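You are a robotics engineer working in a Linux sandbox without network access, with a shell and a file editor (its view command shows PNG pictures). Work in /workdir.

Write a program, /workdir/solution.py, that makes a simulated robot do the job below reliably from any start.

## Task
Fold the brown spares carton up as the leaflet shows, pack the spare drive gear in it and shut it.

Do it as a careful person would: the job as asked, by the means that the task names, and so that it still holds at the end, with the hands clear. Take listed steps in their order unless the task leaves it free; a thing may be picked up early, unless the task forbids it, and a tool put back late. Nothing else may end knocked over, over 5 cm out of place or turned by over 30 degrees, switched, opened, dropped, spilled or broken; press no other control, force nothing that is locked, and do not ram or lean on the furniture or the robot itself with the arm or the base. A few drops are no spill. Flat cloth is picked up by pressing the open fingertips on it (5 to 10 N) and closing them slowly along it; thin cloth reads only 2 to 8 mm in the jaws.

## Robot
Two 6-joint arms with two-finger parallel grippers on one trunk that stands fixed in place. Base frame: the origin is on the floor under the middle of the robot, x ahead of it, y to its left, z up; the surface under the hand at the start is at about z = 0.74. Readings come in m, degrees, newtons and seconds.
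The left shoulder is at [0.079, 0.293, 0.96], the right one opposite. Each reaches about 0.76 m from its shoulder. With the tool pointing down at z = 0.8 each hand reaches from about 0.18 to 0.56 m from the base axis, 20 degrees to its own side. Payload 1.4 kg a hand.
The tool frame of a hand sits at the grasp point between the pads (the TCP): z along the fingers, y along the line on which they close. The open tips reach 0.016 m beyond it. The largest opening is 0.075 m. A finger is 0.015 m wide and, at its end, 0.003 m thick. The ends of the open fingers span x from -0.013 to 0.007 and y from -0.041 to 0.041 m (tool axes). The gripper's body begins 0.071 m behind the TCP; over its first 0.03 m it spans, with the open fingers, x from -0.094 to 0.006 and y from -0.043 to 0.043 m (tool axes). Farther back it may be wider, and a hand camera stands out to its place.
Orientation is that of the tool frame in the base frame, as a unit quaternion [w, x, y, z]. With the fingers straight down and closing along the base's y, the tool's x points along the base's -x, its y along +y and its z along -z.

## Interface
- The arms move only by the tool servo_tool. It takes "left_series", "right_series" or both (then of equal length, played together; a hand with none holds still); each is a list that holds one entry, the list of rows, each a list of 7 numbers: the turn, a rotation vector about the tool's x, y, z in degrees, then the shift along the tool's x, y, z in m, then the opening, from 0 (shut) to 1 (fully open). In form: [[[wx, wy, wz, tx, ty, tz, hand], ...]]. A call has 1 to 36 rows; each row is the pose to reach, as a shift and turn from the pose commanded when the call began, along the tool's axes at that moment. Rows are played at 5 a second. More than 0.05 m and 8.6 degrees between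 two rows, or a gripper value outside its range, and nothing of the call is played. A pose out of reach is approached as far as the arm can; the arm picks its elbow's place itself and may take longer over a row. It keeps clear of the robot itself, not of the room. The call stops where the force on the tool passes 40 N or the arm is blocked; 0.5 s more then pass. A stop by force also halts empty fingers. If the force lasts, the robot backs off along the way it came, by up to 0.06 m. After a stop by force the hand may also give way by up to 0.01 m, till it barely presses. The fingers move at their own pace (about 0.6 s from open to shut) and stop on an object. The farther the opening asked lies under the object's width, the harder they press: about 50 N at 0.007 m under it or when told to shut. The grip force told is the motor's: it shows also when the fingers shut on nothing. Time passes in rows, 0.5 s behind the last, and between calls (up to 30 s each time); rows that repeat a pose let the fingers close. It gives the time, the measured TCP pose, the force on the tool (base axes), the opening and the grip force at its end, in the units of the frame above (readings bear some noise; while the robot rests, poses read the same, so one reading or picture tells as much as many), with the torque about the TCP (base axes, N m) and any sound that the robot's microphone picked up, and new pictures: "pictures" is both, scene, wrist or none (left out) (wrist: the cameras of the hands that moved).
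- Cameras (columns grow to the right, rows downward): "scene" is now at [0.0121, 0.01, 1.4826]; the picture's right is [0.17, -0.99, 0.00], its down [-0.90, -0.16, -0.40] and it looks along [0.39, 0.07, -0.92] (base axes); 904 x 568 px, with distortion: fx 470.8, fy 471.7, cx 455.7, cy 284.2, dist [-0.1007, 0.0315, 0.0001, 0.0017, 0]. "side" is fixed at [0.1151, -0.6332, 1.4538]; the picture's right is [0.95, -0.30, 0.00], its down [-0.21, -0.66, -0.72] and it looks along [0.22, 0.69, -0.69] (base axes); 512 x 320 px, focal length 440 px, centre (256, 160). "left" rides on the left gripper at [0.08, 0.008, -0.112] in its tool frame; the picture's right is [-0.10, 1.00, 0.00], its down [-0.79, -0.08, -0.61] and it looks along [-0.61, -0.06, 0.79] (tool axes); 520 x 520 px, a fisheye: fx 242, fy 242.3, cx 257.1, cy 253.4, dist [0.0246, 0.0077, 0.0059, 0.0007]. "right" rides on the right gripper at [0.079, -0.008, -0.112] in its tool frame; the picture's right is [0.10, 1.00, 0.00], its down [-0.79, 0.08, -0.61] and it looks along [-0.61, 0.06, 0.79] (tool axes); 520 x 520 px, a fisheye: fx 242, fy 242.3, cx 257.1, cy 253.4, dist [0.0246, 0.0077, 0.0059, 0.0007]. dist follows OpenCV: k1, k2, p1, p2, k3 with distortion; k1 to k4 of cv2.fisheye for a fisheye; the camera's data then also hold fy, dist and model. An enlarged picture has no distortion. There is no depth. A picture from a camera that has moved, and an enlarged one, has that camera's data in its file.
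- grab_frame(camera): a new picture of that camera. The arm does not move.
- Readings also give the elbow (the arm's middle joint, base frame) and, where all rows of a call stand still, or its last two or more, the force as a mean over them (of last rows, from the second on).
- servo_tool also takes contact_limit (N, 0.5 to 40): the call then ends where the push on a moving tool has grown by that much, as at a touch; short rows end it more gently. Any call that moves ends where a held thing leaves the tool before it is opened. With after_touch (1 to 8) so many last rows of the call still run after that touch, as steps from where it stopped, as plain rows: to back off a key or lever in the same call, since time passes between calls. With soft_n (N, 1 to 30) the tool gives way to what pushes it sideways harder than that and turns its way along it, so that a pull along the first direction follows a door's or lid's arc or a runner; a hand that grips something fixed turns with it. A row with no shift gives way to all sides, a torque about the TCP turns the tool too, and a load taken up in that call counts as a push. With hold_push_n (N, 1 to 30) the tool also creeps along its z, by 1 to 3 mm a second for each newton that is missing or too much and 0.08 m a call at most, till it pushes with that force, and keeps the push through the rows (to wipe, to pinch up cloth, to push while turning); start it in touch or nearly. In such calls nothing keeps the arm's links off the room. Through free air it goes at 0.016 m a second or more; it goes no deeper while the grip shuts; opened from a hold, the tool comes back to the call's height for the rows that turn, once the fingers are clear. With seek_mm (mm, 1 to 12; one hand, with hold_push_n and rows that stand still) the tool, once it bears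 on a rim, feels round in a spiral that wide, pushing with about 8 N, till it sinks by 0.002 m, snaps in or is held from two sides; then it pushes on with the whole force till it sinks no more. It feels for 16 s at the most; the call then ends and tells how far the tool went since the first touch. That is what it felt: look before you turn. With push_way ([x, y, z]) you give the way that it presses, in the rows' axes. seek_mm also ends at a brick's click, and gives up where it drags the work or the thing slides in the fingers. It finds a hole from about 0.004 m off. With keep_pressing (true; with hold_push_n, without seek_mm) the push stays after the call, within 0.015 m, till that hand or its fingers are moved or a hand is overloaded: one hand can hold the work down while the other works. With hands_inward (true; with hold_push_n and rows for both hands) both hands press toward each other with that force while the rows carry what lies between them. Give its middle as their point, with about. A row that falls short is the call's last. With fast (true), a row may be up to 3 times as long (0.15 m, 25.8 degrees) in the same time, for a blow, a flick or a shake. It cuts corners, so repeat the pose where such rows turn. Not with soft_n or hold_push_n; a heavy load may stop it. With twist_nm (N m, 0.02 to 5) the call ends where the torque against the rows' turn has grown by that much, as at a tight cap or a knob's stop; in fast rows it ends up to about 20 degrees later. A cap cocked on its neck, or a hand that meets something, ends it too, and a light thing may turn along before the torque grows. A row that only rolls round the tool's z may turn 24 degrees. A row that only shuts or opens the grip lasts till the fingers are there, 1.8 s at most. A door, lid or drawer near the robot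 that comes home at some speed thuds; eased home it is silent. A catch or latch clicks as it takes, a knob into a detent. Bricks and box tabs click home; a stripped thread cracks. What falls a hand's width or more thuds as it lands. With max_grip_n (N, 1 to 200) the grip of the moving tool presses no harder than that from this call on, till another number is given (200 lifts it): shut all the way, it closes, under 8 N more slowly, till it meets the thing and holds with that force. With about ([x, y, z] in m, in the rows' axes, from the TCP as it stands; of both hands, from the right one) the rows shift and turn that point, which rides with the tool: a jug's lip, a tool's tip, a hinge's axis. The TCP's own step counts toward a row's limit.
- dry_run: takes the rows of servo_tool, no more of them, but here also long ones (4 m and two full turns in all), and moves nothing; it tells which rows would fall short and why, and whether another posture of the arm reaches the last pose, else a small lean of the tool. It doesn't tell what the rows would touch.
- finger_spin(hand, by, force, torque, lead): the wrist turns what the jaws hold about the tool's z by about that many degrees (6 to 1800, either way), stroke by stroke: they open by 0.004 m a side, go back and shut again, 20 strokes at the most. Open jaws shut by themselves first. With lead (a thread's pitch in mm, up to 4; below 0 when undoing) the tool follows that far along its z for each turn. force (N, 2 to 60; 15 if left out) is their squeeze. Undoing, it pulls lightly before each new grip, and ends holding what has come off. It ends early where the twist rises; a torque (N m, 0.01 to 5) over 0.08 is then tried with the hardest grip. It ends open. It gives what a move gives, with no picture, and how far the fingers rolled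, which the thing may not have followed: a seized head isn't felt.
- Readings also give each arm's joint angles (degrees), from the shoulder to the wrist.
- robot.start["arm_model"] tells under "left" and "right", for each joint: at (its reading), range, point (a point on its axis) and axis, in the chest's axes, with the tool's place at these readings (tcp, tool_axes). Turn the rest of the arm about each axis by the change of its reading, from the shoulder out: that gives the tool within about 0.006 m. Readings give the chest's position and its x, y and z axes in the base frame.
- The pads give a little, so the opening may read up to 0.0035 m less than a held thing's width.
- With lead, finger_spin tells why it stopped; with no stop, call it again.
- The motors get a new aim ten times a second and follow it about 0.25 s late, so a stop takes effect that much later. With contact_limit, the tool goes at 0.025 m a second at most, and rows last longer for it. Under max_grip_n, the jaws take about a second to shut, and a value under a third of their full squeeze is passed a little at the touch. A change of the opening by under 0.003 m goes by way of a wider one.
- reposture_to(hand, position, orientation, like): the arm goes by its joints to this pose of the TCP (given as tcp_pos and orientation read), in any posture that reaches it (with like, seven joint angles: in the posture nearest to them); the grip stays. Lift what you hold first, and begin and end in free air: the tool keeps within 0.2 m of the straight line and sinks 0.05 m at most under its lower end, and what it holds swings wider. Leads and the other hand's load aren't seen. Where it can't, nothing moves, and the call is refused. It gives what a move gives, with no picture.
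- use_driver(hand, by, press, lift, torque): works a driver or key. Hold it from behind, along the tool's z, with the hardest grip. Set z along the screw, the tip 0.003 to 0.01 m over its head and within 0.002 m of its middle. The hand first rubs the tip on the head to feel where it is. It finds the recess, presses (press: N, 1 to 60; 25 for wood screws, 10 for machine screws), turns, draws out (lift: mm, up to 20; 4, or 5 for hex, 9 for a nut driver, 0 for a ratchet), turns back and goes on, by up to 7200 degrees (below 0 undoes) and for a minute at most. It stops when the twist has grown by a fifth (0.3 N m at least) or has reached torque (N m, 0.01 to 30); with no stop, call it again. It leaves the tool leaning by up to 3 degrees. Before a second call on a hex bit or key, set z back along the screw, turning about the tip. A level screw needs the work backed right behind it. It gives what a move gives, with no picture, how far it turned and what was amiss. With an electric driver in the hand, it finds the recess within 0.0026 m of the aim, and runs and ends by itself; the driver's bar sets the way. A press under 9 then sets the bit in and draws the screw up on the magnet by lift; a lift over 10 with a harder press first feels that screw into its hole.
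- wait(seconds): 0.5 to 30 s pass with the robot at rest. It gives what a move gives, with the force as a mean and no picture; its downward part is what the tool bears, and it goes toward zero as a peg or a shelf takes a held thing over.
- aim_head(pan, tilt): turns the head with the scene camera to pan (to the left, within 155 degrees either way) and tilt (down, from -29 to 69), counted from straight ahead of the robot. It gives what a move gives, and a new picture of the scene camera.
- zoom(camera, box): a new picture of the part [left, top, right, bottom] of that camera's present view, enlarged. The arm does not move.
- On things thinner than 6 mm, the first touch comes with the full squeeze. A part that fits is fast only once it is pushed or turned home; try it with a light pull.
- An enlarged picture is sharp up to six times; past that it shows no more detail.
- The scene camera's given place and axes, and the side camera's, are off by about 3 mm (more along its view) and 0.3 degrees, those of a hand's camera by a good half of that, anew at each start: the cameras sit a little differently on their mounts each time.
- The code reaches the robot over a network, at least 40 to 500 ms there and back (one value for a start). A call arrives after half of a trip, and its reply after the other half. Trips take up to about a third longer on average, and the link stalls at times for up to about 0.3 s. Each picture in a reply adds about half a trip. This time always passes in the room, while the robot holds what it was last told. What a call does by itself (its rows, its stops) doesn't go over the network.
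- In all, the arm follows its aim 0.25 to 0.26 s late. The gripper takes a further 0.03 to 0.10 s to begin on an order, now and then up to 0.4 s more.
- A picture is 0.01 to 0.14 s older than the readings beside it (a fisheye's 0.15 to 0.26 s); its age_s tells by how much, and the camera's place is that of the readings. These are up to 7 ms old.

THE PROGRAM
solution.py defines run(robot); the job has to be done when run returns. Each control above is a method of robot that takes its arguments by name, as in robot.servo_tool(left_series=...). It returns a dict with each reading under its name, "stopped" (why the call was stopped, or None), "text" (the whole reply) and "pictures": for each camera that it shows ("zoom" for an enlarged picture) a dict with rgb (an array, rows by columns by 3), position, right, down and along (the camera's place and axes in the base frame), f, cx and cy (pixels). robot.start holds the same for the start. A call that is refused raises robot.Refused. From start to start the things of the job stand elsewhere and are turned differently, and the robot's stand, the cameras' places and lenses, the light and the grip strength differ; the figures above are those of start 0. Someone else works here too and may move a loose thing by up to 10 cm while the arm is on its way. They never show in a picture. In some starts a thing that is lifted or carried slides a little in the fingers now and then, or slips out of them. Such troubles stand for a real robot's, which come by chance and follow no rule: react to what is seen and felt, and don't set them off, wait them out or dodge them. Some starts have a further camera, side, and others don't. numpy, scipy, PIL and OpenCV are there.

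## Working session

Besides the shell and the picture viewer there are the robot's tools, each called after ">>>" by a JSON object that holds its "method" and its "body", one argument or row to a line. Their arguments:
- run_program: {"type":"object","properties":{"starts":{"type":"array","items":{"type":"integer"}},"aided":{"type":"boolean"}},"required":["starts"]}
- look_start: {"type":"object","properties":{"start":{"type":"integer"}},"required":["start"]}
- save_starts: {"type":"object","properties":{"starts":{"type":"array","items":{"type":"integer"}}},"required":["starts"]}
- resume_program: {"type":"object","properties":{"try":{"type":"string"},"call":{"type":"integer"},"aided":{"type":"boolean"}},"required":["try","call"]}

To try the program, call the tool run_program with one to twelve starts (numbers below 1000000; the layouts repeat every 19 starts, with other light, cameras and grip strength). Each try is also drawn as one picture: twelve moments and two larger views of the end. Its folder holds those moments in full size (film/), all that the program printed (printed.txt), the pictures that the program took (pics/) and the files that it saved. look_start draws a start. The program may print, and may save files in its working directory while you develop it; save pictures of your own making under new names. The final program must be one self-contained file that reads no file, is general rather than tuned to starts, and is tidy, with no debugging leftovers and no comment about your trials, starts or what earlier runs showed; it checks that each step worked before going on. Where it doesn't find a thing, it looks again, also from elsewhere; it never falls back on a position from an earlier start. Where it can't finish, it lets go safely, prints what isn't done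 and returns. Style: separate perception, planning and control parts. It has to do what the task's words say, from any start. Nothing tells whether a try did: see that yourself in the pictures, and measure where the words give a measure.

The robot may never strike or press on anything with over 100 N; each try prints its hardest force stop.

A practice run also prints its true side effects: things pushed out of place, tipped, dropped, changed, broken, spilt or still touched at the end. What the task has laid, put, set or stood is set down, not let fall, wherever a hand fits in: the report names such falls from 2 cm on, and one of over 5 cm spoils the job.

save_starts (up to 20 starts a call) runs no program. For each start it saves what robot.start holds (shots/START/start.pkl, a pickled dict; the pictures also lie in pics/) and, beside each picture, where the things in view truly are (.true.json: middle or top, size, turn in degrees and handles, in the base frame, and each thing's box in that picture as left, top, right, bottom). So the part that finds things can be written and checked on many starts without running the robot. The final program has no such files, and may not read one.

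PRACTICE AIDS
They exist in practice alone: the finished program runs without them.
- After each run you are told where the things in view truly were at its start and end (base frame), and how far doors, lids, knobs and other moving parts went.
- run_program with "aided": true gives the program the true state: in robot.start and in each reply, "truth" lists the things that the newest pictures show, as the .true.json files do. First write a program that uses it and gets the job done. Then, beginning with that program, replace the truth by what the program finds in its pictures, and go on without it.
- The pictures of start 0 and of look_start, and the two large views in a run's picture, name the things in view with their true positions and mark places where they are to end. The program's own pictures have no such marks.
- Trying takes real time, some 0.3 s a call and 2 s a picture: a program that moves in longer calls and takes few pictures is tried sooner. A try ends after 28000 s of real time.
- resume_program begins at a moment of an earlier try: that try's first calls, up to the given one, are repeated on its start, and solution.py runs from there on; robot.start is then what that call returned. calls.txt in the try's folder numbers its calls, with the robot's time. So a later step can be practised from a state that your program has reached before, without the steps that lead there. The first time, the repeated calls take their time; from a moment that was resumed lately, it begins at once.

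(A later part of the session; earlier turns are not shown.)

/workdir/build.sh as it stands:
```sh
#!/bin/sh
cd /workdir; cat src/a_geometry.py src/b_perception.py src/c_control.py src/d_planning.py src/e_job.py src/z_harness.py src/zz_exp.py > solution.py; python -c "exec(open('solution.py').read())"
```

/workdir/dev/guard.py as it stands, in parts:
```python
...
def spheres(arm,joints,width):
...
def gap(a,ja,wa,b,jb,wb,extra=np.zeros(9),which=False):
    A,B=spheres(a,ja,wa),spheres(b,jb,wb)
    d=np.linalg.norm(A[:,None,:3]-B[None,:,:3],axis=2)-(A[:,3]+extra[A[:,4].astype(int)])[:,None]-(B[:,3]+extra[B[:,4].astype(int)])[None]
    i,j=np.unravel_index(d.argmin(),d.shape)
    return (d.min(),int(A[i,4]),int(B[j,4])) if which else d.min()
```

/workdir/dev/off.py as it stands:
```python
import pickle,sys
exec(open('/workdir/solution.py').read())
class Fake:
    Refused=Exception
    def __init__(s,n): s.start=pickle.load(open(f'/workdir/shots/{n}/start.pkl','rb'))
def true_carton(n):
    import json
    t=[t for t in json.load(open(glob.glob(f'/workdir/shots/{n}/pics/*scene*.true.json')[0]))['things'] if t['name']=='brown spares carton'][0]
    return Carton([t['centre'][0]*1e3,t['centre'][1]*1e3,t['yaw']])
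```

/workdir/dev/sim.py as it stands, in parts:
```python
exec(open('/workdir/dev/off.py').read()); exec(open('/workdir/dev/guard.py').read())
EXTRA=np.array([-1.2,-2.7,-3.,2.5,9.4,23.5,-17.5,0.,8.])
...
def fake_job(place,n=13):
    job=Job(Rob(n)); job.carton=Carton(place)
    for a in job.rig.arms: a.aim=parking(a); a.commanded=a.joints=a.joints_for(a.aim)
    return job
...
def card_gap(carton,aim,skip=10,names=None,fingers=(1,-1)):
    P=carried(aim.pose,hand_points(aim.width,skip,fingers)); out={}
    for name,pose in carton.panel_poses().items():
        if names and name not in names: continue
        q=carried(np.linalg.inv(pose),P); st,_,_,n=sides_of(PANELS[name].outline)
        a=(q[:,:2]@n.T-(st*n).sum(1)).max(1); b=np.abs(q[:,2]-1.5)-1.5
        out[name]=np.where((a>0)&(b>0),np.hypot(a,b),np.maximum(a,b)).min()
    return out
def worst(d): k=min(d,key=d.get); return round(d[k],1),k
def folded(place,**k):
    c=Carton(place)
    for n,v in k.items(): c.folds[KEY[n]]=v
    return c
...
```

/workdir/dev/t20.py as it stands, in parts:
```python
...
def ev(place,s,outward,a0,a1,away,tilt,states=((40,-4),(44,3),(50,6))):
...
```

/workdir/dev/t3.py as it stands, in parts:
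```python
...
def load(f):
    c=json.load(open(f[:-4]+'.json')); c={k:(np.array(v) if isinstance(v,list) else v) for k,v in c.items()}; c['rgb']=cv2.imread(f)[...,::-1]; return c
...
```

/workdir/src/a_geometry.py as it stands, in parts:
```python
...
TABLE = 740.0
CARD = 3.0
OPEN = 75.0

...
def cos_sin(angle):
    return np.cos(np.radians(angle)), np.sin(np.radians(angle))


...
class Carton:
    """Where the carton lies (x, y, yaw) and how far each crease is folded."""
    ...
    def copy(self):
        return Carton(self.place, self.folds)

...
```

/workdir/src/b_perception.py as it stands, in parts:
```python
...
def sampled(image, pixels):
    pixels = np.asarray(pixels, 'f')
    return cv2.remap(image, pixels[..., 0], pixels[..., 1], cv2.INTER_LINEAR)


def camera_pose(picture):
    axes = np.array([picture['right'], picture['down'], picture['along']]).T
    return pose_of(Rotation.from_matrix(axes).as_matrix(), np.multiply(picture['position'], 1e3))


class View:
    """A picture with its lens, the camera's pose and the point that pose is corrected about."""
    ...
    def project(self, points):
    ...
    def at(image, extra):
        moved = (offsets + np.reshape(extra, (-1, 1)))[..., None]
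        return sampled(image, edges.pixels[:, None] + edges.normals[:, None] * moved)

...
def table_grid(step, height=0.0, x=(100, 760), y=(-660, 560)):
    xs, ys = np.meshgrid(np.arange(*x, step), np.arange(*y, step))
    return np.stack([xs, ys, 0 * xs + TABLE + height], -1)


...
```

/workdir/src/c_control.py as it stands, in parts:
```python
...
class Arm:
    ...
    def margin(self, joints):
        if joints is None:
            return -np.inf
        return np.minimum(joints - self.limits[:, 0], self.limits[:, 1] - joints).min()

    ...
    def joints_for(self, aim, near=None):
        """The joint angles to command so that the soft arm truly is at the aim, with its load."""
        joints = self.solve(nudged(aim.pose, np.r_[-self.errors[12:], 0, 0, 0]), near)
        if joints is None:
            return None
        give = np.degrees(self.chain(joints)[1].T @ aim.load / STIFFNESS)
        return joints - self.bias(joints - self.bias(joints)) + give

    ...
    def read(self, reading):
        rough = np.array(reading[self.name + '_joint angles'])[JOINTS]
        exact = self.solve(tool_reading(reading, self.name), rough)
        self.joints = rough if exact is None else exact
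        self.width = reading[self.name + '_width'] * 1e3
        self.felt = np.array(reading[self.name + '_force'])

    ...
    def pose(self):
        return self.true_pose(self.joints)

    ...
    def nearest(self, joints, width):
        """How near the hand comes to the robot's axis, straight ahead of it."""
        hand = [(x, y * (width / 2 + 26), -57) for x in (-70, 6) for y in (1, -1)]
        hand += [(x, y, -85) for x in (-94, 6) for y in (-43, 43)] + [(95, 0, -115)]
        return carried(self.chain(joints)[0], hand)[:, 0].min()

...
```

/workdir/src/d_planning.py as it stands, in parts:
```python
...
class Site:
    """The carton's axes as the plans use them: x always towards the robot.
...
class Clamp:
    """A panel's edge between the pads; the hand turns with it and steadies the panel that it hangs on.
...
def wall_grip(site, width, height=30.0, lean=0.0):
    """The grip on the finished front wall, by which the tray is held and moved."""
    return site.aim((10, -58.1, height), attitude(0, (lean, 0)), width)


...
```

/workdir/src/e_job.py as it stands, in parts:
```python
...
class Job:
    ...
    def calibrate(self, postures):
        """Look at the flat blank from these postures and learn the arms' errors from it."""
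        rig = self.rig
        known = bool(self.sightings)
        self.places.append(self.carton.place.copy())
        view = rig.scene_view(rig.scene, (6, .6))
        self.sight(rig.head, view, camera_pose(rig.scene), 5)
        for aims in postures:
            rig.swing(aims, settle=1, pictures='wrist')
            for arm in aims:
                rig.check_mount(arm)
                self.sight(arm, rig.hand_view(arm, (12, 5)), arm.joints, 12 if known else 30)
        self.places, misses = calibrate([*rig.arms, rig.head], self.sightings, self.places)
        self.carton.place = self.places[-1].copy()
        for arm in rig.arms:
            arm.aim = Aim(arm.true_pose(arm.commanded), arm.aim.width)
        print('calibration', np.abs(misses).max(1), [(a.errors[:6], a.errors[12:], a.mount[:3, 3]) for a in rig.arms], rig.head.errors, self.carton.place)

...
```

View /workdir/pics/leaf.png

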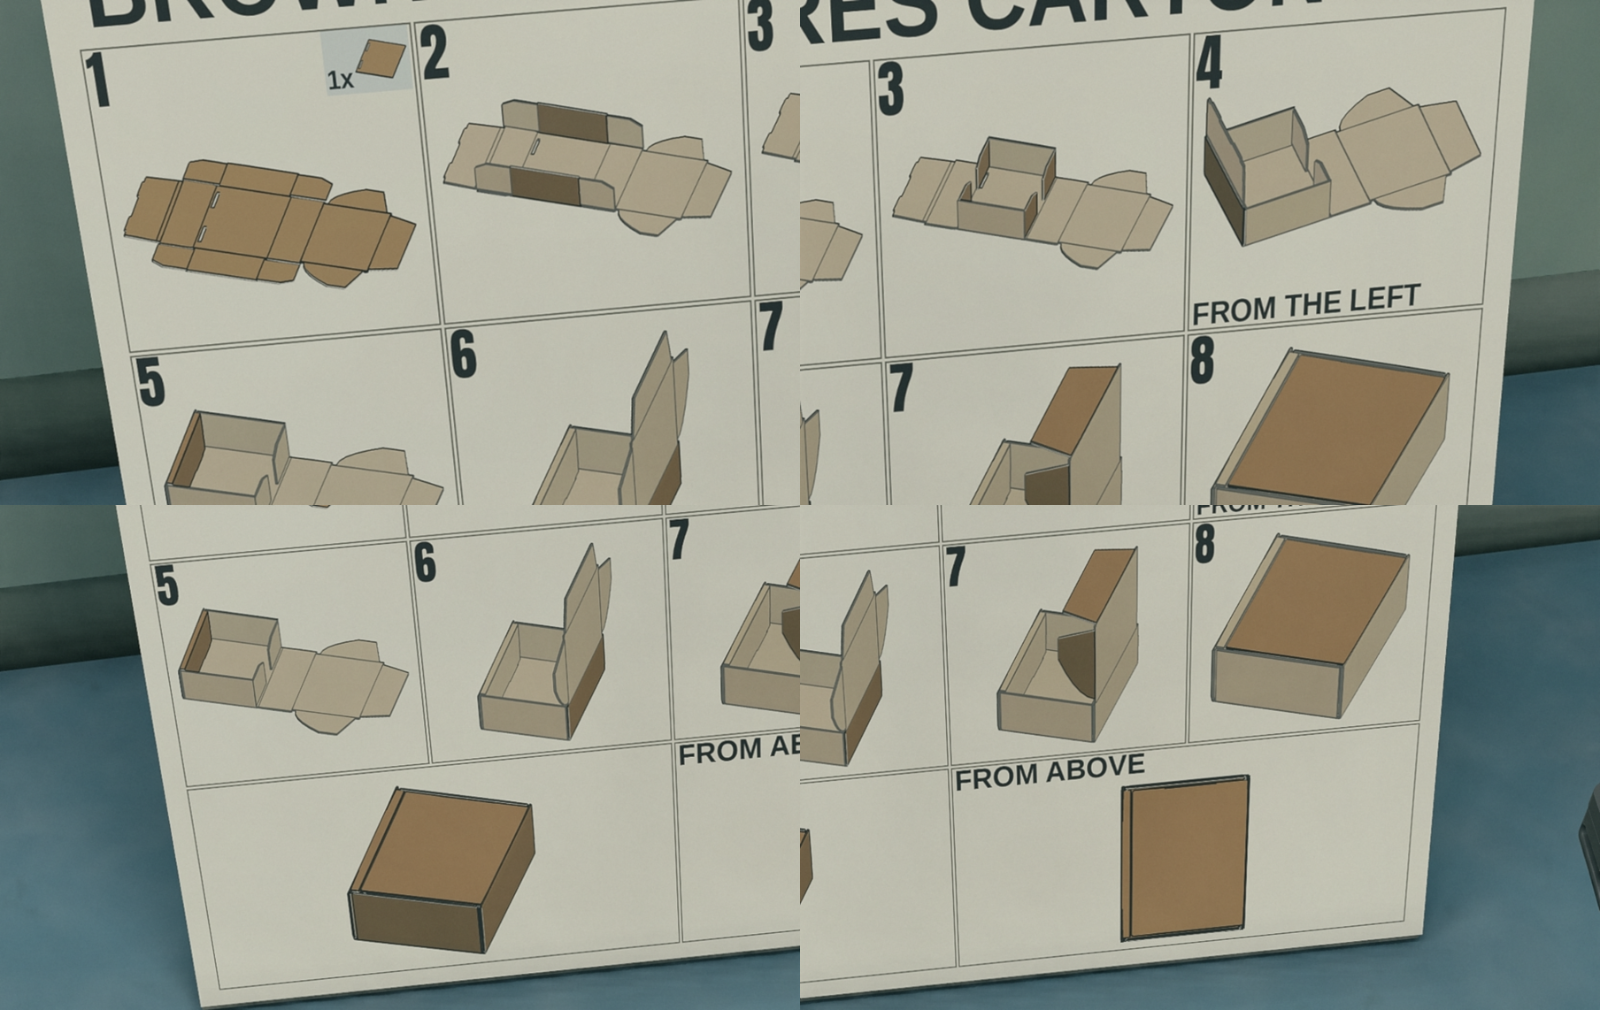

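```bash
cd /workdir; ./build.sh; cat > dev/t21.py <<'EOF'
src=open('/workdir/dev/t20.py').read().split('for tag,s,o')[0]
exec(src)
ST=((39,-6),(44,3),(49,6))
import itertools,sys
def search(tag,s,o,a0,a1,turns,aheads,asides,tilts,aways):
    R=[]
    for turn,ahead,aside,tilt,away in itertools.product(turns,aheads,asides,tilts,aways):
        r=ev((ahead,aside,180+turn),s,o,a0,a1,away,tilt,ST)
        if r: R.append((r,turn,ahead,aside,tilt,away))
    print(tag); [print('  ',r) for r in sorted(R,key=lambda r:-r[0][0])[:6]]
if sys.argv[1]=='a':
    search('near2 58',1,False,58,152,(-10,0,10),(365,375,385),(40,70,100),(5,15,25),(70,))
else:
    search('near1 100',1,True,0,100,(5,15,25),(345,360,375),(40,70,100),(0,10),(70,))
EOF
(time python dev/t21.py a) > /tmp/a.txt 2>&1 & (time python dev/t21.py b) > /tmp/b.txt 2>&1; wait; cat /tmp/a.txt /tmp/b.txt
```

```text
near2 58
   ((26, 27, 3, 191, 439, 67), 0, 385, 100, 15, 70)
   ((25, 25, 3, 205, 439, 103), 0, 385, 100, 5, 70)
   ((24, 24, 3, 191, 439, 69), 0, 385, 70, 15, 70)
   ((23, 23, 3, 195, 429, 103), 0, 375, 100, 5, 70)
   ((22, 22, 3, 191, 439, 73), 0, 385, 40, 15, 70)
   ((20, 21, 3, 185, 419, 103), 0, 365, 100, 5, 70)

real	0m3.718s
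user	0m3.643s
sys	0m0.067s
near1 100
   ((22, 22, 6, 216, 413, 108), 25, 345, 70, 10, 70)
   ((21, 21, 4, 231, 428, 107), 25, 360, 70, 10, 70)
   ((19, 19, 4, 246, 443, 107), 25, 375, 70, 10, 70)
   ((19, 19, 6, 246, 443, 107), 25, 375, 100, 10, 70)
   ((18, 18, 6, 217, 403, 132), 15, 360, 40, 0, 70)
   ((18, 18, 4, 232, 418, 132), 15, 375, 40, 0, 70)

real	0m2.647s
user	0m2.585s
sys	0m0.040s
```

```bash
cd /workdir; cat > dev/m1.py <<'EOF'
import glob,json,numpy as np,cv2
from PIL import Image
ims=[]
for n in range(19):
    f=glob.glob(f'shots/{n}/pics/*scene.png')[0]; im=np.array(Image.open(f).convert('RGB'))
    im=cv2.resize(im,(452,284),interpolation=cv2.INTER_AREA); cv2.putText(im,str(n),(5,20),0,.7,(255,255,0),2); ims.append(im)
ims.append(0*ims[0])
Image.fromarray(np.vstack([np.hstack(ims[i:i+4]) for i in range(0,20,4)])).save('pics/m.png')
names={}
for n in range(19):
    t=json.load(open(glob.glob(f'shots/{n}/pics/*scene*.true.json')[0]))['things']
    print(n,[(x['name'],[round(v*1e3) for v in x.get('centre',x.get('top',[0,0,0]))][:2]) for x in t if 'carton ' not in x['name']])
print([x for x in t if 'gear' in x['name']])
EOF
python dev/m1.py
```

```text
0 [('brown spares carton', [260, -2]), ('spare drive gear', [468, 241])]
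1 [('brown spares carton', [362, -127]), ('spare drive gear', [391, 116])]
2 [('brown spares carton', [419, -180]), ('spare drive gear', [409, 95])]
3 [('brown spares carton', [375, -249]), ('spare drive gear', [483, -10])]
4 [('brown spares carton', [289, -92]), ('spare drive gear', [236, 158])]
5 [('brown spares carton', [300, -204]), ('spare drive gear', [413, 106])]
6 [('brown spares carton', [318, -170]), ('spare drive gear', [334, 87])]
7 [('brown spares carton', [403, -136]), ('spare drive gear', [515, 94])]
8 [('brown spares carton', [360, -5]), ('spare drive gear', [487, 202])]
9 [('brown spares carton', [338, -97]), ('spare drive gear', [392, 140])]
10 [('brown spares carton', [405, -114]), ('spare drive gear', [387, 143])]
11 [('brown spares carton', [333, -169]), ('spare drive gear', [332, 69])]
12 [('brown spares carton', [431, -55]), ('spare drive gear', [366, 231])]
13 [('brown spares carton', [319, -48]), ('spare drive gear', [301, 349])]
14 [('brown spares carton', [383, -90]), ('spare drive gear', [518, 102])]
15 [('brown spares carton', [251, -80]), ('spare drive gear', [507, 183])]
16 [('brown spares carton', [395, -248]), ('spare drive gear', [250, 44])]
17 [('brown spares carton', [334, -105]), ('spare drive gear', [370, 158])]
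18 [('brown spares carton', [304, -43]), ('spare drive gear', [536, 60])]
[{'name': 'spare drive gear', 'centre': [0.536, 0.06, 0.759], 'size': [0.059, 0.059, 0.038], 'yaw': -103.0, 'tilt': 0, 'foot_top_z': [0.74, 0.778], 'box': [394, 264, 414, 290]}]
```

View /workdir/pics/m.png

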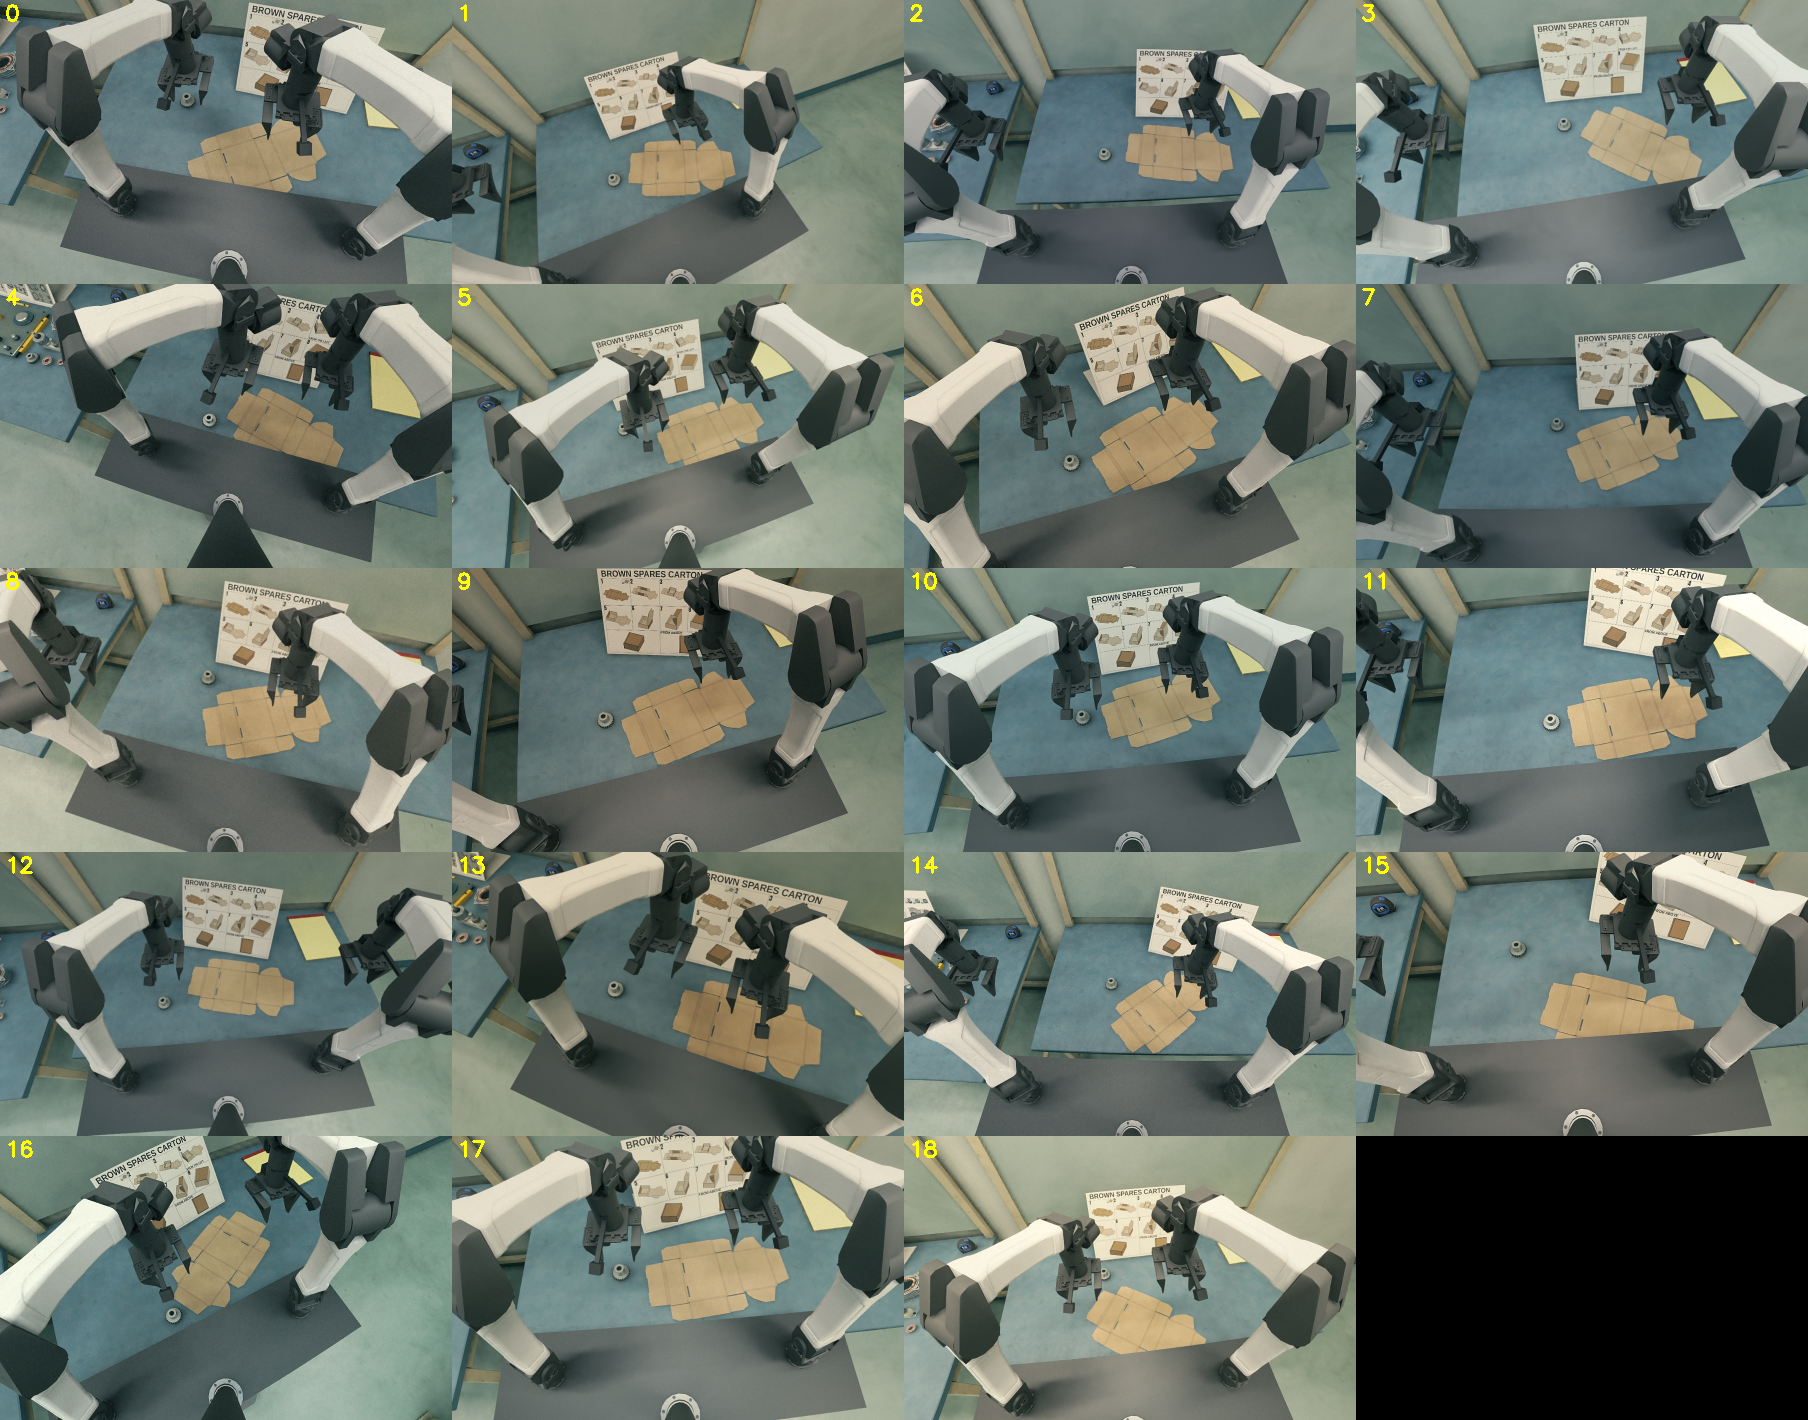

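```bash
cd /workdir; cat > dev/m2.py <<'EOF'
exec(open('/workdir/dev/off.py').read())
from PIL import Image
import json
ims=[];gs=[]
for n in range(19):
    st=Fake(n).start; pic=st['pictures']['scene']; v=View(pic,camera_pose(pic),np.zeros(3),(0,0))
    g=table_grid(3,0,(60,900),(-660,700)); px=v.project(g); im=sampled(pic['rgb'],px)   # rows y, cols x
    im=np.ascontiguousarray(im.transpose(1,0,2)[::-1,::-1])
    def P(x,y): return int((700-y)/3),int((900-x)/3)
    for y in range(-600,700,200): cv2.line(im,P(60,y),P(900,y),(255,255,255) if y==0 else (90,90,90),1)
    for x in range(200,900,200): cv2.line(im,P(x,-660),P(x,700),(90,90,90),1)
    cv2.putText(im,str(n),(5,20),0,.7,(255,255,0),2); ims.append(im)
    t=[t for t in json.load(open(glob.glob(f'/workdir/shots/{n}/pics/*scene*.true.json')[0]))['things'] if 'gear' in t['name']][0]
    c=v.project(np.array(t['centre'])*1e3).round().astype(int); gs.append(cv2.resize(pic['rgb'][c[1]-25:c[1]+25,c[0]-25:c[0]+25],(180,180),interpolation=cv2.INTER_CUBIC))
ims.append(0*ims[0]); gs.append(0*gs[0])
A=np.vstack([np.hstack(ims[i:i+4]) for i in range(0,20,4)]); B=np.vstack([np.hstack(gs[:10]),np.hstack(gs[10:])])
B=np.pad(B,((0,0),(0,A.shape[1]-B.shape[1]),(0,0)))
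Image.fromarray(np.vstack([A,B])).save('pics/m.png')
EOF
python dev/m2.py
```

```text
(no output)
```

View /workdir/pics/m.png

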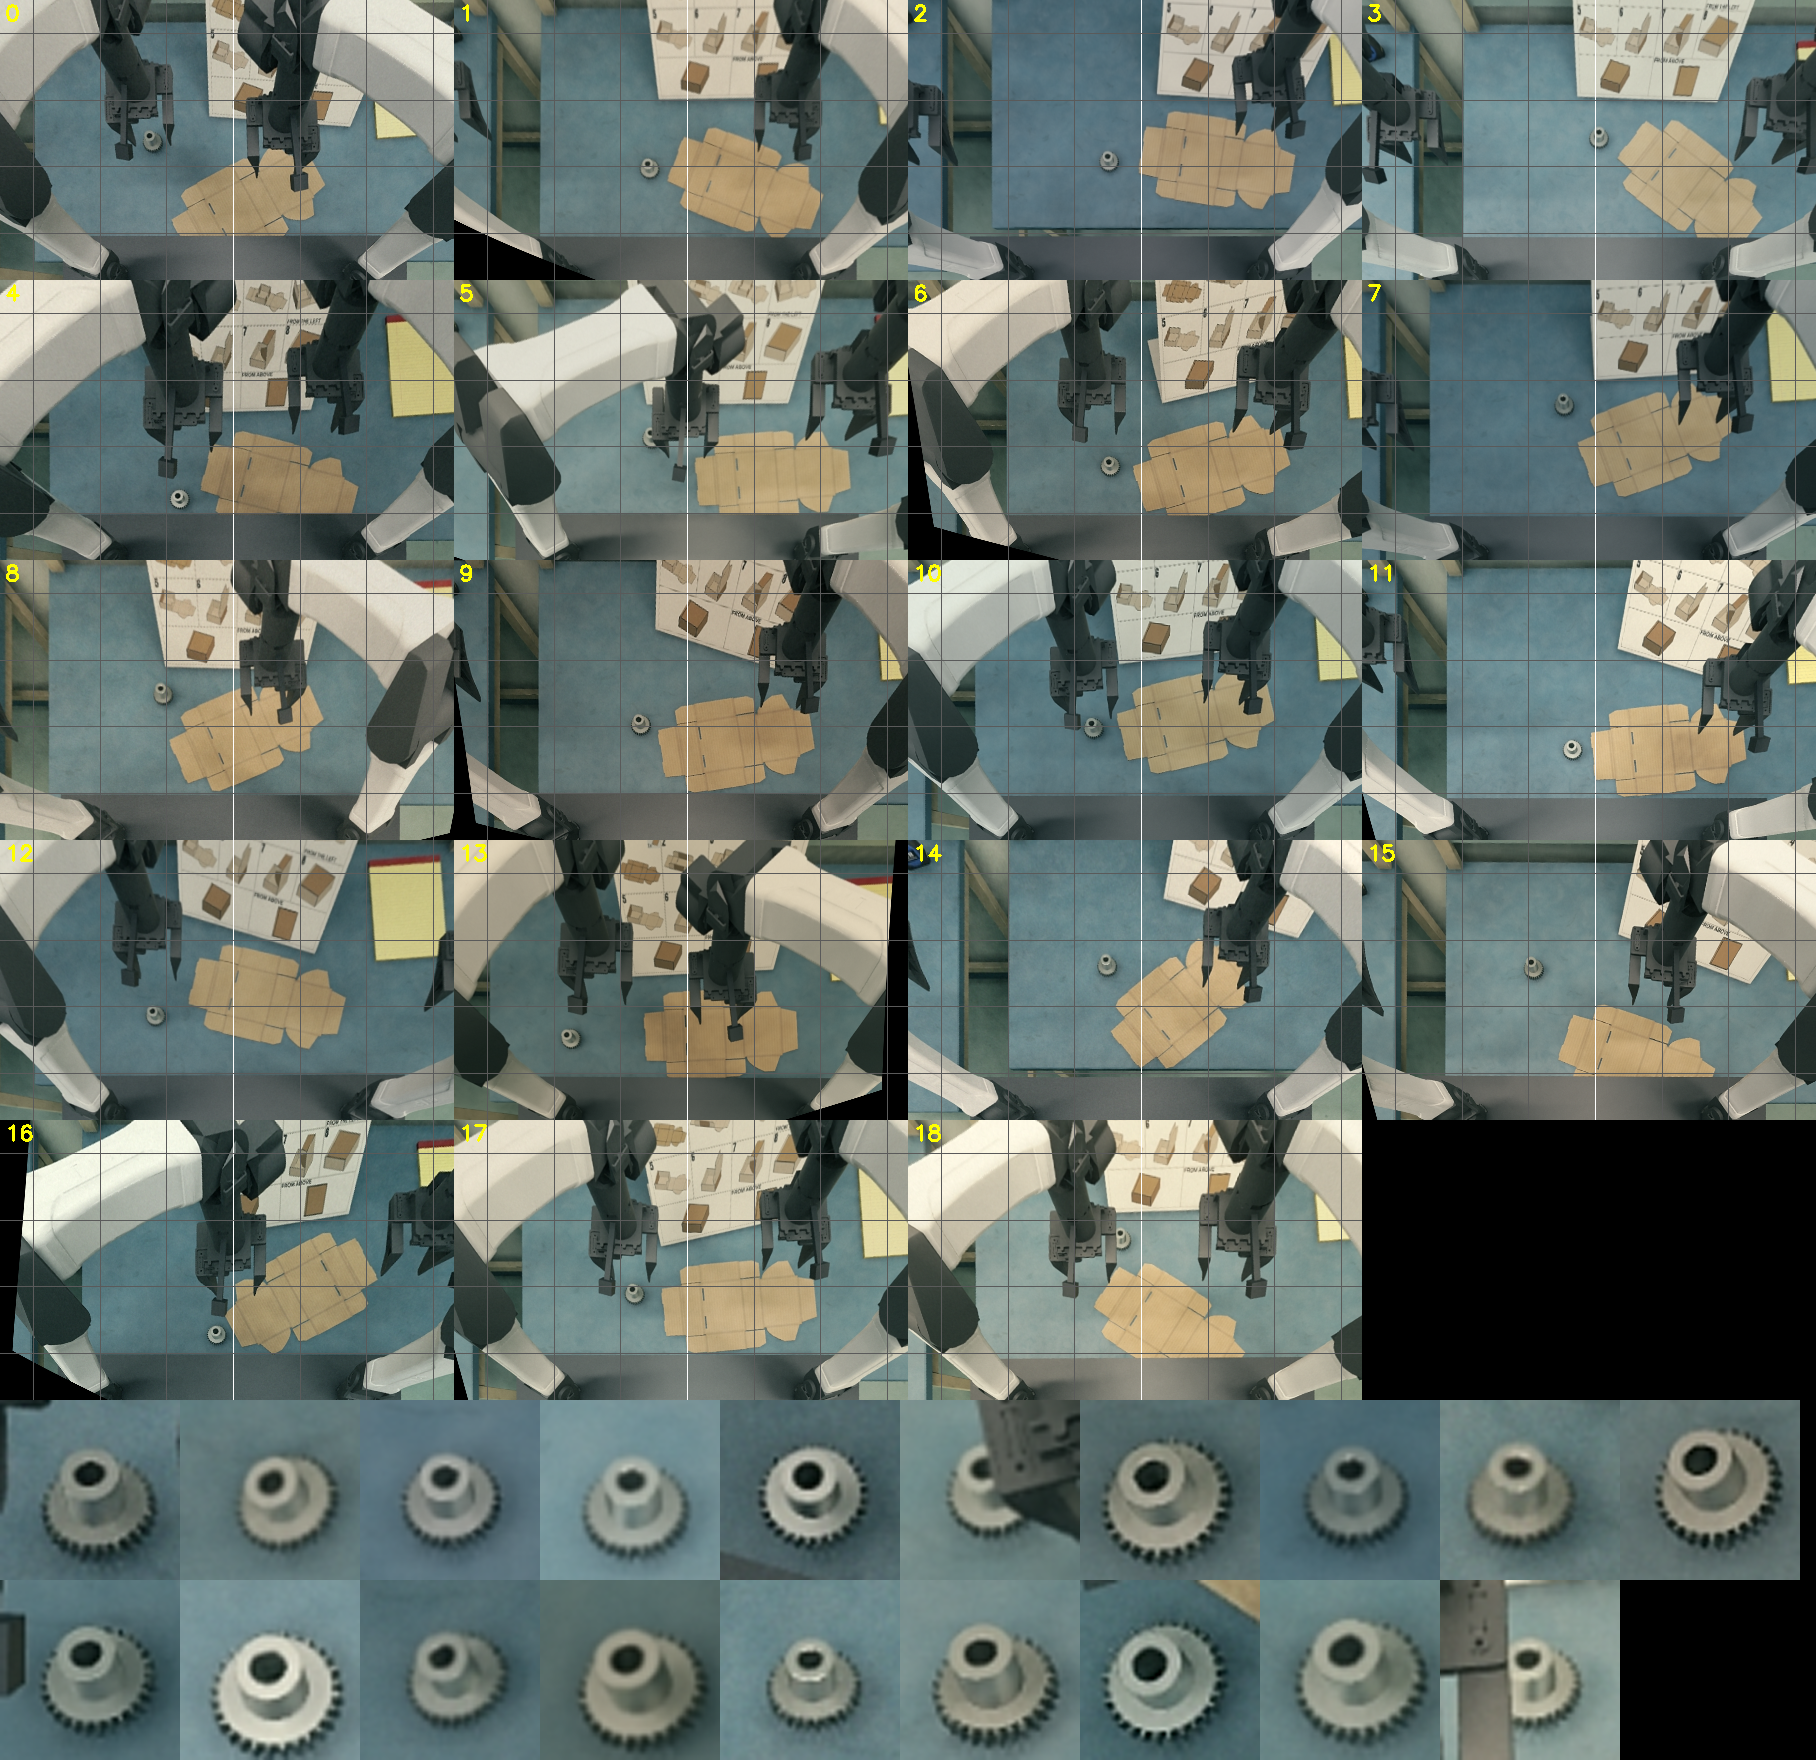

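```bash
cd /workdir; cat > dev/m3.py <<'EOF'
exec(open('/workdir/dev/off.py').read())
from PIL import Image
import json
gs=[]
for n in range(19):
  st=Fake(n).start
  t=[t for t in json.load(open(glob.glob(f'/workdir/shots/{n}/pics/*scene*.true.json')[0]))['things'] if 'gear' in t['name']][0]; c=np.array(t['centre'])*1e3
  for cam in ('left','side'):
    if cam not in st['pictures']: continue
    pic=st['pictures'][cam]; v=View(pic,camera_pose(pic),np.zeros(3),(0,0)); p=v.project(c).round().astype(int); d=np.linalg.norm(c-v.pose[:3,3])
    if cam=='left' and (p>60).all() and (p<460).all() and d<330:
        im=cv2.resize(pic['rgb'][p[1]-60:p[1]+60,p[0]-60:p[0]+60],(480,480),interpolation=cv2.INTER_CUBIC); cv2.putText(im,f'{n} {d:.0f}',(5,20),0,.7,(255,255,0),2); gs.append(im)
gs=gs[:8]+[0*gs[0]]*(8-len(gs[:8]))
Image.fromarray(np.vstack([np.hstack(gs[:4]),np.hstack(gs[4:])])).save('pics/m.png')
EOF
python dev/m3.py; ls runs/040_start8 runs/040_start8/pics | head -60
```

```text
runs/040_start8:
calls.txt
film
film.png
log.pkl
pics
printed.txt
solution.py
view024.pkl
view034.pkl
view043.pkl
view053.pkl
view064.pkl
view073.pkl
view083.pkl
view092.pkl
view102.pkl
view113.pkl
view134.pkl
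view156.pkl
view166.pkl
view175.pkl

runs/040_start8/pics:
000_left.json
000_left.png
000_right.json
000_right.png
000_scene.json
000_scene.png
000_side.json
000_side.png
002_scene.json
002_scene.png
003_scene.json
003_scene.png
004_left.json
004_left.png
004_right.json
004_right.png
005_left.json
005_left.png
005_right.json
005_right.png
020_scene.json
020_scene.png
023_left.json
023_left.png
023_right.json
023_right.png
024_left.json
024_left.png
024_right.json
024_right.png
025_left.json
025_left.png
025_right.json
025_right.png
027_left.json
027_left.png
```

View /workdir/pics/m.png

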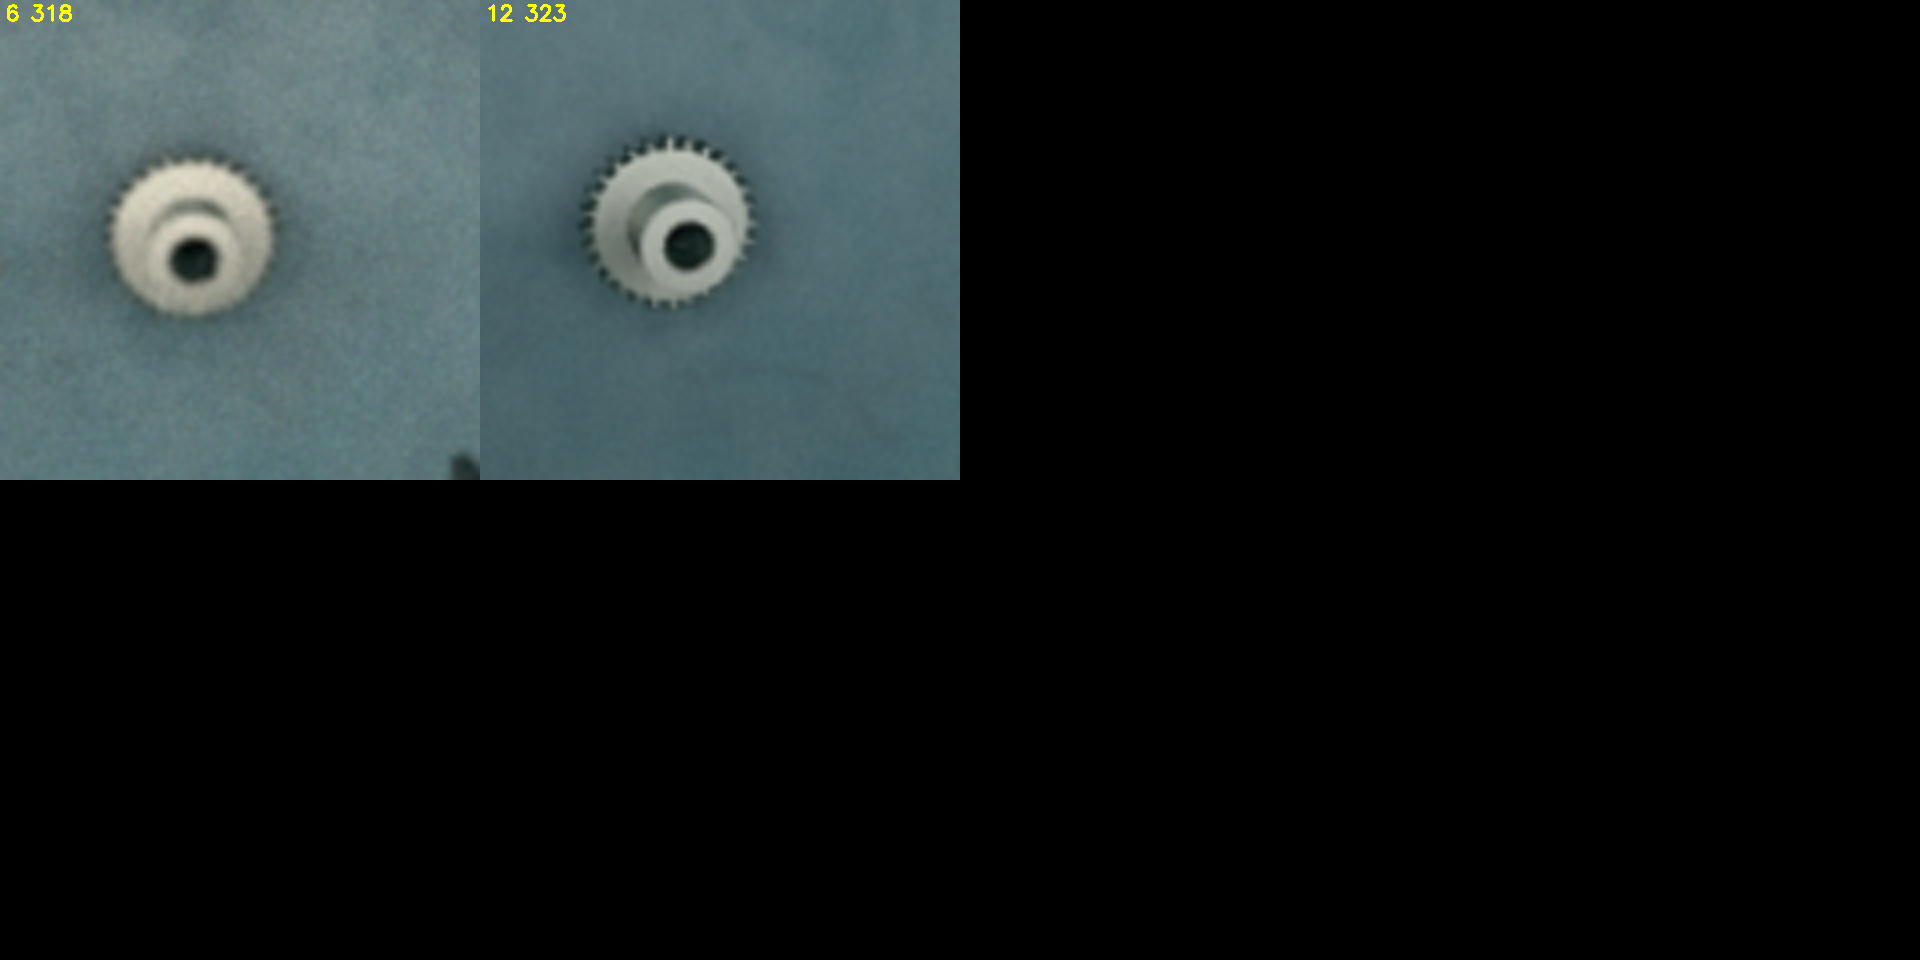

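```bash
cd /workdir; cat >> src/b_perception.py <<'EOF'


def ring_mean(image, inner, outer):
    span = np.arange(-np.ceil(outer), np.ceil(outer) + 1)
    radius = np.hypot(*np.meshgrid(span, span))
    kernel = np.clip(outer + .5 - radius, 0, 1) * np.clip(radius - inner + .5 + (inner == 0), 0, 1)
    return cv2.filter2D(image, -1, (kernel / kernel.sum()).astype('f'))


def search_gear(view, x, y, floor=0.0, step=1.5):
    """Where in these bounds the gear stands: a dark bore in a light hub, on a disc with a dark rim."""
    def shade(points):
        return np.log(sampled(view.light, view.project(points)) + 8)

    grid = table_grid(step, floor + GEAR_HEIGHT, x, y)
    top = shade(grid)
    contrast = ring_mean(top, 9 / step, 12.5 / step) - ring_mean(top, 0, 6.5 / step)
    peaks = (contrast == cv2.dilate(contrast, np.ones((9, 9)))) & (contrast > .35)
    if not peaks.any():
        return None
    middles = grid[peaks]
    around = np.c_[np.transpose(cos_sin(np.arange(0, 360, 7.5))), np.zeros(48)]

    def sectors(radii, depth=0):
        rings = [shade(middles[:, None] + around * radius - Z * depth) for radius in radii]
        return np.mean(rings, 0).reshape(-1, 12, 4).mean(2)

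    bore, hub = sectors((0, 2, 4)).mean(1), sectors((10, 11.5))
    disc, rim = sectors((20, 22.5), 25), sectors((28, 30), 29)
    score = np.minimum(np.minimum(hub.min(1), np.percentile(disc, 20, 1)) - bore - .2,
                       2 * np.percentile(disc - rim, 30, 1))
    return np.r_[middles[score.argmax(), :2], score.max()] if score.max() > .0 else None
EOF
sed -i 's/^OPEN = 75.0$/OPEN = 75.0\nGEAR_HEIGHT, GEAR_RADIUS, HUB = 38.0, 29.5, 28.0/' src/a_geometry.py; ./build.sh
cat > dev/t22.py <<'EOF'
exec(open('/workdir/dev/off.py').read())
import json
for n in range(19):
  st=Fake(n).start
  t=[t for t in json.load(open(glob.glob(f'/workdir/shots/{n}/pics/*scene*.true.json')[0]))['things'] if 'gear' in t['name']][0]; c=np.array(t['centre'])*1e3
  out=[]
  for cam in ('scene','left'):
    pic=st['pictures'][cam]; v=View(pic,camera_pose(pic),np.zeros(3),(0,0)); t0=time.time()
    g=search_gear(v,(160,680),(-480,480)); t0=time.time()-t0
    out.append(None if g is None else (g[:2]-c[:2],round(g[2],2)))
    v.light=v.light.copy(); p=v.project(c).astype(int); cv2.circle(v.light,tuple(int(q) for q in p),25,90,-1); g=search_gear(v,(160,680),(-480,480))
    out.append(None if g is None else ('FALSE',g[:2],round(g[2],2)))
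  print(n,*out,round(t0,2))
EOF
python dev/t22.py
cat > dev/t23.py <<'EOF'
exec(open('/workdir/dev/sim.py').read())
import itertools
job=fake_job([340,0,180]); W,H=job.back,job.front
def ev(place,top,low,tilt,x,cam,lean=0):
    c=Carton(place); site=Site(c); jh=H.joints_for(wall_grip(site,9,28,lean))
    if jh is None: return None
    m=(H.margin(jh),'H'); body=H.nearest(jh,9); far=0; g=999; cg=99
    cos,sin=cos_sin(tilt); j=None
    for bw,a,w,out in [(42,-5,50,60),(42,-5,50,0),(42,20,50,0),((42+low)/2,top/2,3,0),(low,top,3,0),(42,.63*top-5,30,50)]:
        aim=Clamp(site,'flap',{'back wall':bw,'lid':0},(x,253),(sin,cos),(cam,0)).at(a,w,out)
        j=W.joints_for(aim,j)
        if j is None: return None
        mm=np.minimum(j-W.limits[:,0],W.limits[:,1]-j); mm[2]=min(mm[2],j[2]-20); m=min(m,(mm.min(),int(mm.argmin()+1)))
        S=spheres(W,j,w); S=S[S[:,4]<5]; body=min(body,(S[:,0]-S[:,3]).min()); far=max(far,(S[:,0]+S[:,3]-np.maximum(S[:,2]-TABLE,0)*.25).max())
        g=min(g,gap(W,j,w,H,jh,9,EXTRA))
        if a==top: cg=worst(card_gap(folded(place,BW=bw,FL=a,LW=88,RW=88),aim,names=[('wing',1),('wing',-1),'lid']))[0]
    return round(min(m[0],body-165,475-far,g-10,cg*2)),round(m[0]),m[1],round(body),round(far),round(g),cg
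for top,low in ((110,22),(125,18)):
  R=[]
  for turn,ahead,aside,tilt,x in itertools.product((-30,-10,10,30,50),(290,320,350),(0,50,100),(0,15,30),(20,)):
    r=ev((ahead,aside,180+turn),top,low,tilt,x,1)
    if r: R.append((r,turn,ahead,aside,tilt,x))
  print(top,low); [print('  ',r) for r in sorted(R,key=lambda r:-r[0][0])[:6]]
EOF
time python dev/t23.py
```

```text
0 (array([-2., -1.]), np.float64(0.53)) None (array([-18.5,   3.5]), np.float64(0.6)) None 0.03
1 (array([-4.5, -3.5]), np.float64(0.8)) None (array([-21. ,  20.5]), np.float64(0.48)) None 0.03
2 (array([0., 1.]), np.float64(0.73)) ('FALSE', array([ 566.5, -333. ]), np.float64(0.03)) (array([13.5, -9.5]), np.float64(0.37)) None 0.03
3 (array([-6.5, -0.5]), np.float64(0.52)) None None None 0.03
4 (array([2., 1.]), np.float64(1.37)) None (array([-11.5,  11.5]), np.float64(1.27)) None 0.03
5 (array([ 5., -1.]), np.float64(0.07)) None None None 0.03
6 (array([1.5, 4.5]), np.float64(0.98)) None (array([ -1.5, -15. ]), np.float64(1.03)) None 0.03
7 (array([ 0.5, -1. ]), np.float64(0.47)) None (array([ 2., -4.]), np.float64(0.09)) None 0.03
8 (array([0. , 6.5]), np.float64(0.54)) None (array([-51. ,  -8.5]), np.float64(0.36)) None 0.03
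9 (array([ 6.5, -2. ]), np.float64(0.96)) None (array([ -1., -17.]), np.float64(0.16)) None 0.03
10 (array([ 1. , -0.5]), np.float64(0.86)) ('FALSE', array([ 536.5, -232.5]), np.float64(0.02)) (array([ 7., -8.]), np.float64(0.77)) None 0.03
11 (array([-7. , -1.5]), np.float64(1.07)) None (array([  9.5, -40.5]), np.float64(0.08)) None 0.03
12 (array([-0.5,  0. ]), np.float64(0.82)) None (array([ -5. , -13.5]), np.float64(1.29)) None 0.03
13 (array([-3., -4.]), np.float64(0.99)) None (array([  4.5, -26.5]), np.float64(1.1)) None 0.03
14 (array([-5.5,  0. ]), np.float64(0.53)) None (array([-19. ,  16.5]), np.float64(0.04)) None 0.03
15 (array([-2.,  0.]), np.float64(0.55)) None None None 0.03
16 (array([1.5, 5.5]), np.float64(1.2)) None (array([ 6., 43.]), np.float64(1.0)) ('FALSE', array([256.,  87.]), np.float64(0.34)) 0.03
17 (array([ 1.5, -2. ]), np.float64(0.81)) None (array([-7.5, -3.5]), np.float64(0.89)) None 0.03
18 (array([-4.,  0.]), np.float64(0.12)) None (array([ 2., -6.]), np.float64(0.35)) None 0.03
110 22
   ((25, 29, 5, 200, 450, 36, np.float64(21.1)), 30, 320, 50, 30, 20)
   ((23, 23, 4, 200, 450, 36, np.float64(21.1)), 30, 320, 0, 30, 20)
   ((23, 30, 5, 200, 450, 33, np.float64(21.1)), 30, 320, 100, 30, 20)
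   ((5, 25, 4, 170, 420, 31, np.float64(21.1)), 30, 290, 0, 30, 20)
   ((5, 29, 5, 170, 420, 31, np.float64(21.1)), 30, 290, 50, 30, 20)
   ((5, 30, 5, 170, 420, 22, np.float64(21.1)), 30, 290, 100, 30, 20)
125 18
   ((3, 23, 4, 200, 450, 13, np.float64(14.4)), 30, 320, 0, 30, 20)
   ((-5, 21, 4, 230, 480, 21, np.float64(14.4)), 30, 350, 0, 30, 20)
   ((-5, 29, 5, 230, 480, 11, np.float64(14.4)), 30, 350, 50, 30, 20)
   ((-7, 30, 5, 230, 480, 3, np.float64(14.4)), 30, 350, 100, 30, 20)
   ((-9, 9, 4, 208, 406, 1, np.float64(20.6)), 10, 350, 100, 15, 20)
   ((-10, 18, 4, 178, 376, 0, np.float64(20.6)), 10, 320, 50, 15, 20)
real	0m6.029s
user	0m6.119s
sys	0m0.020s
```

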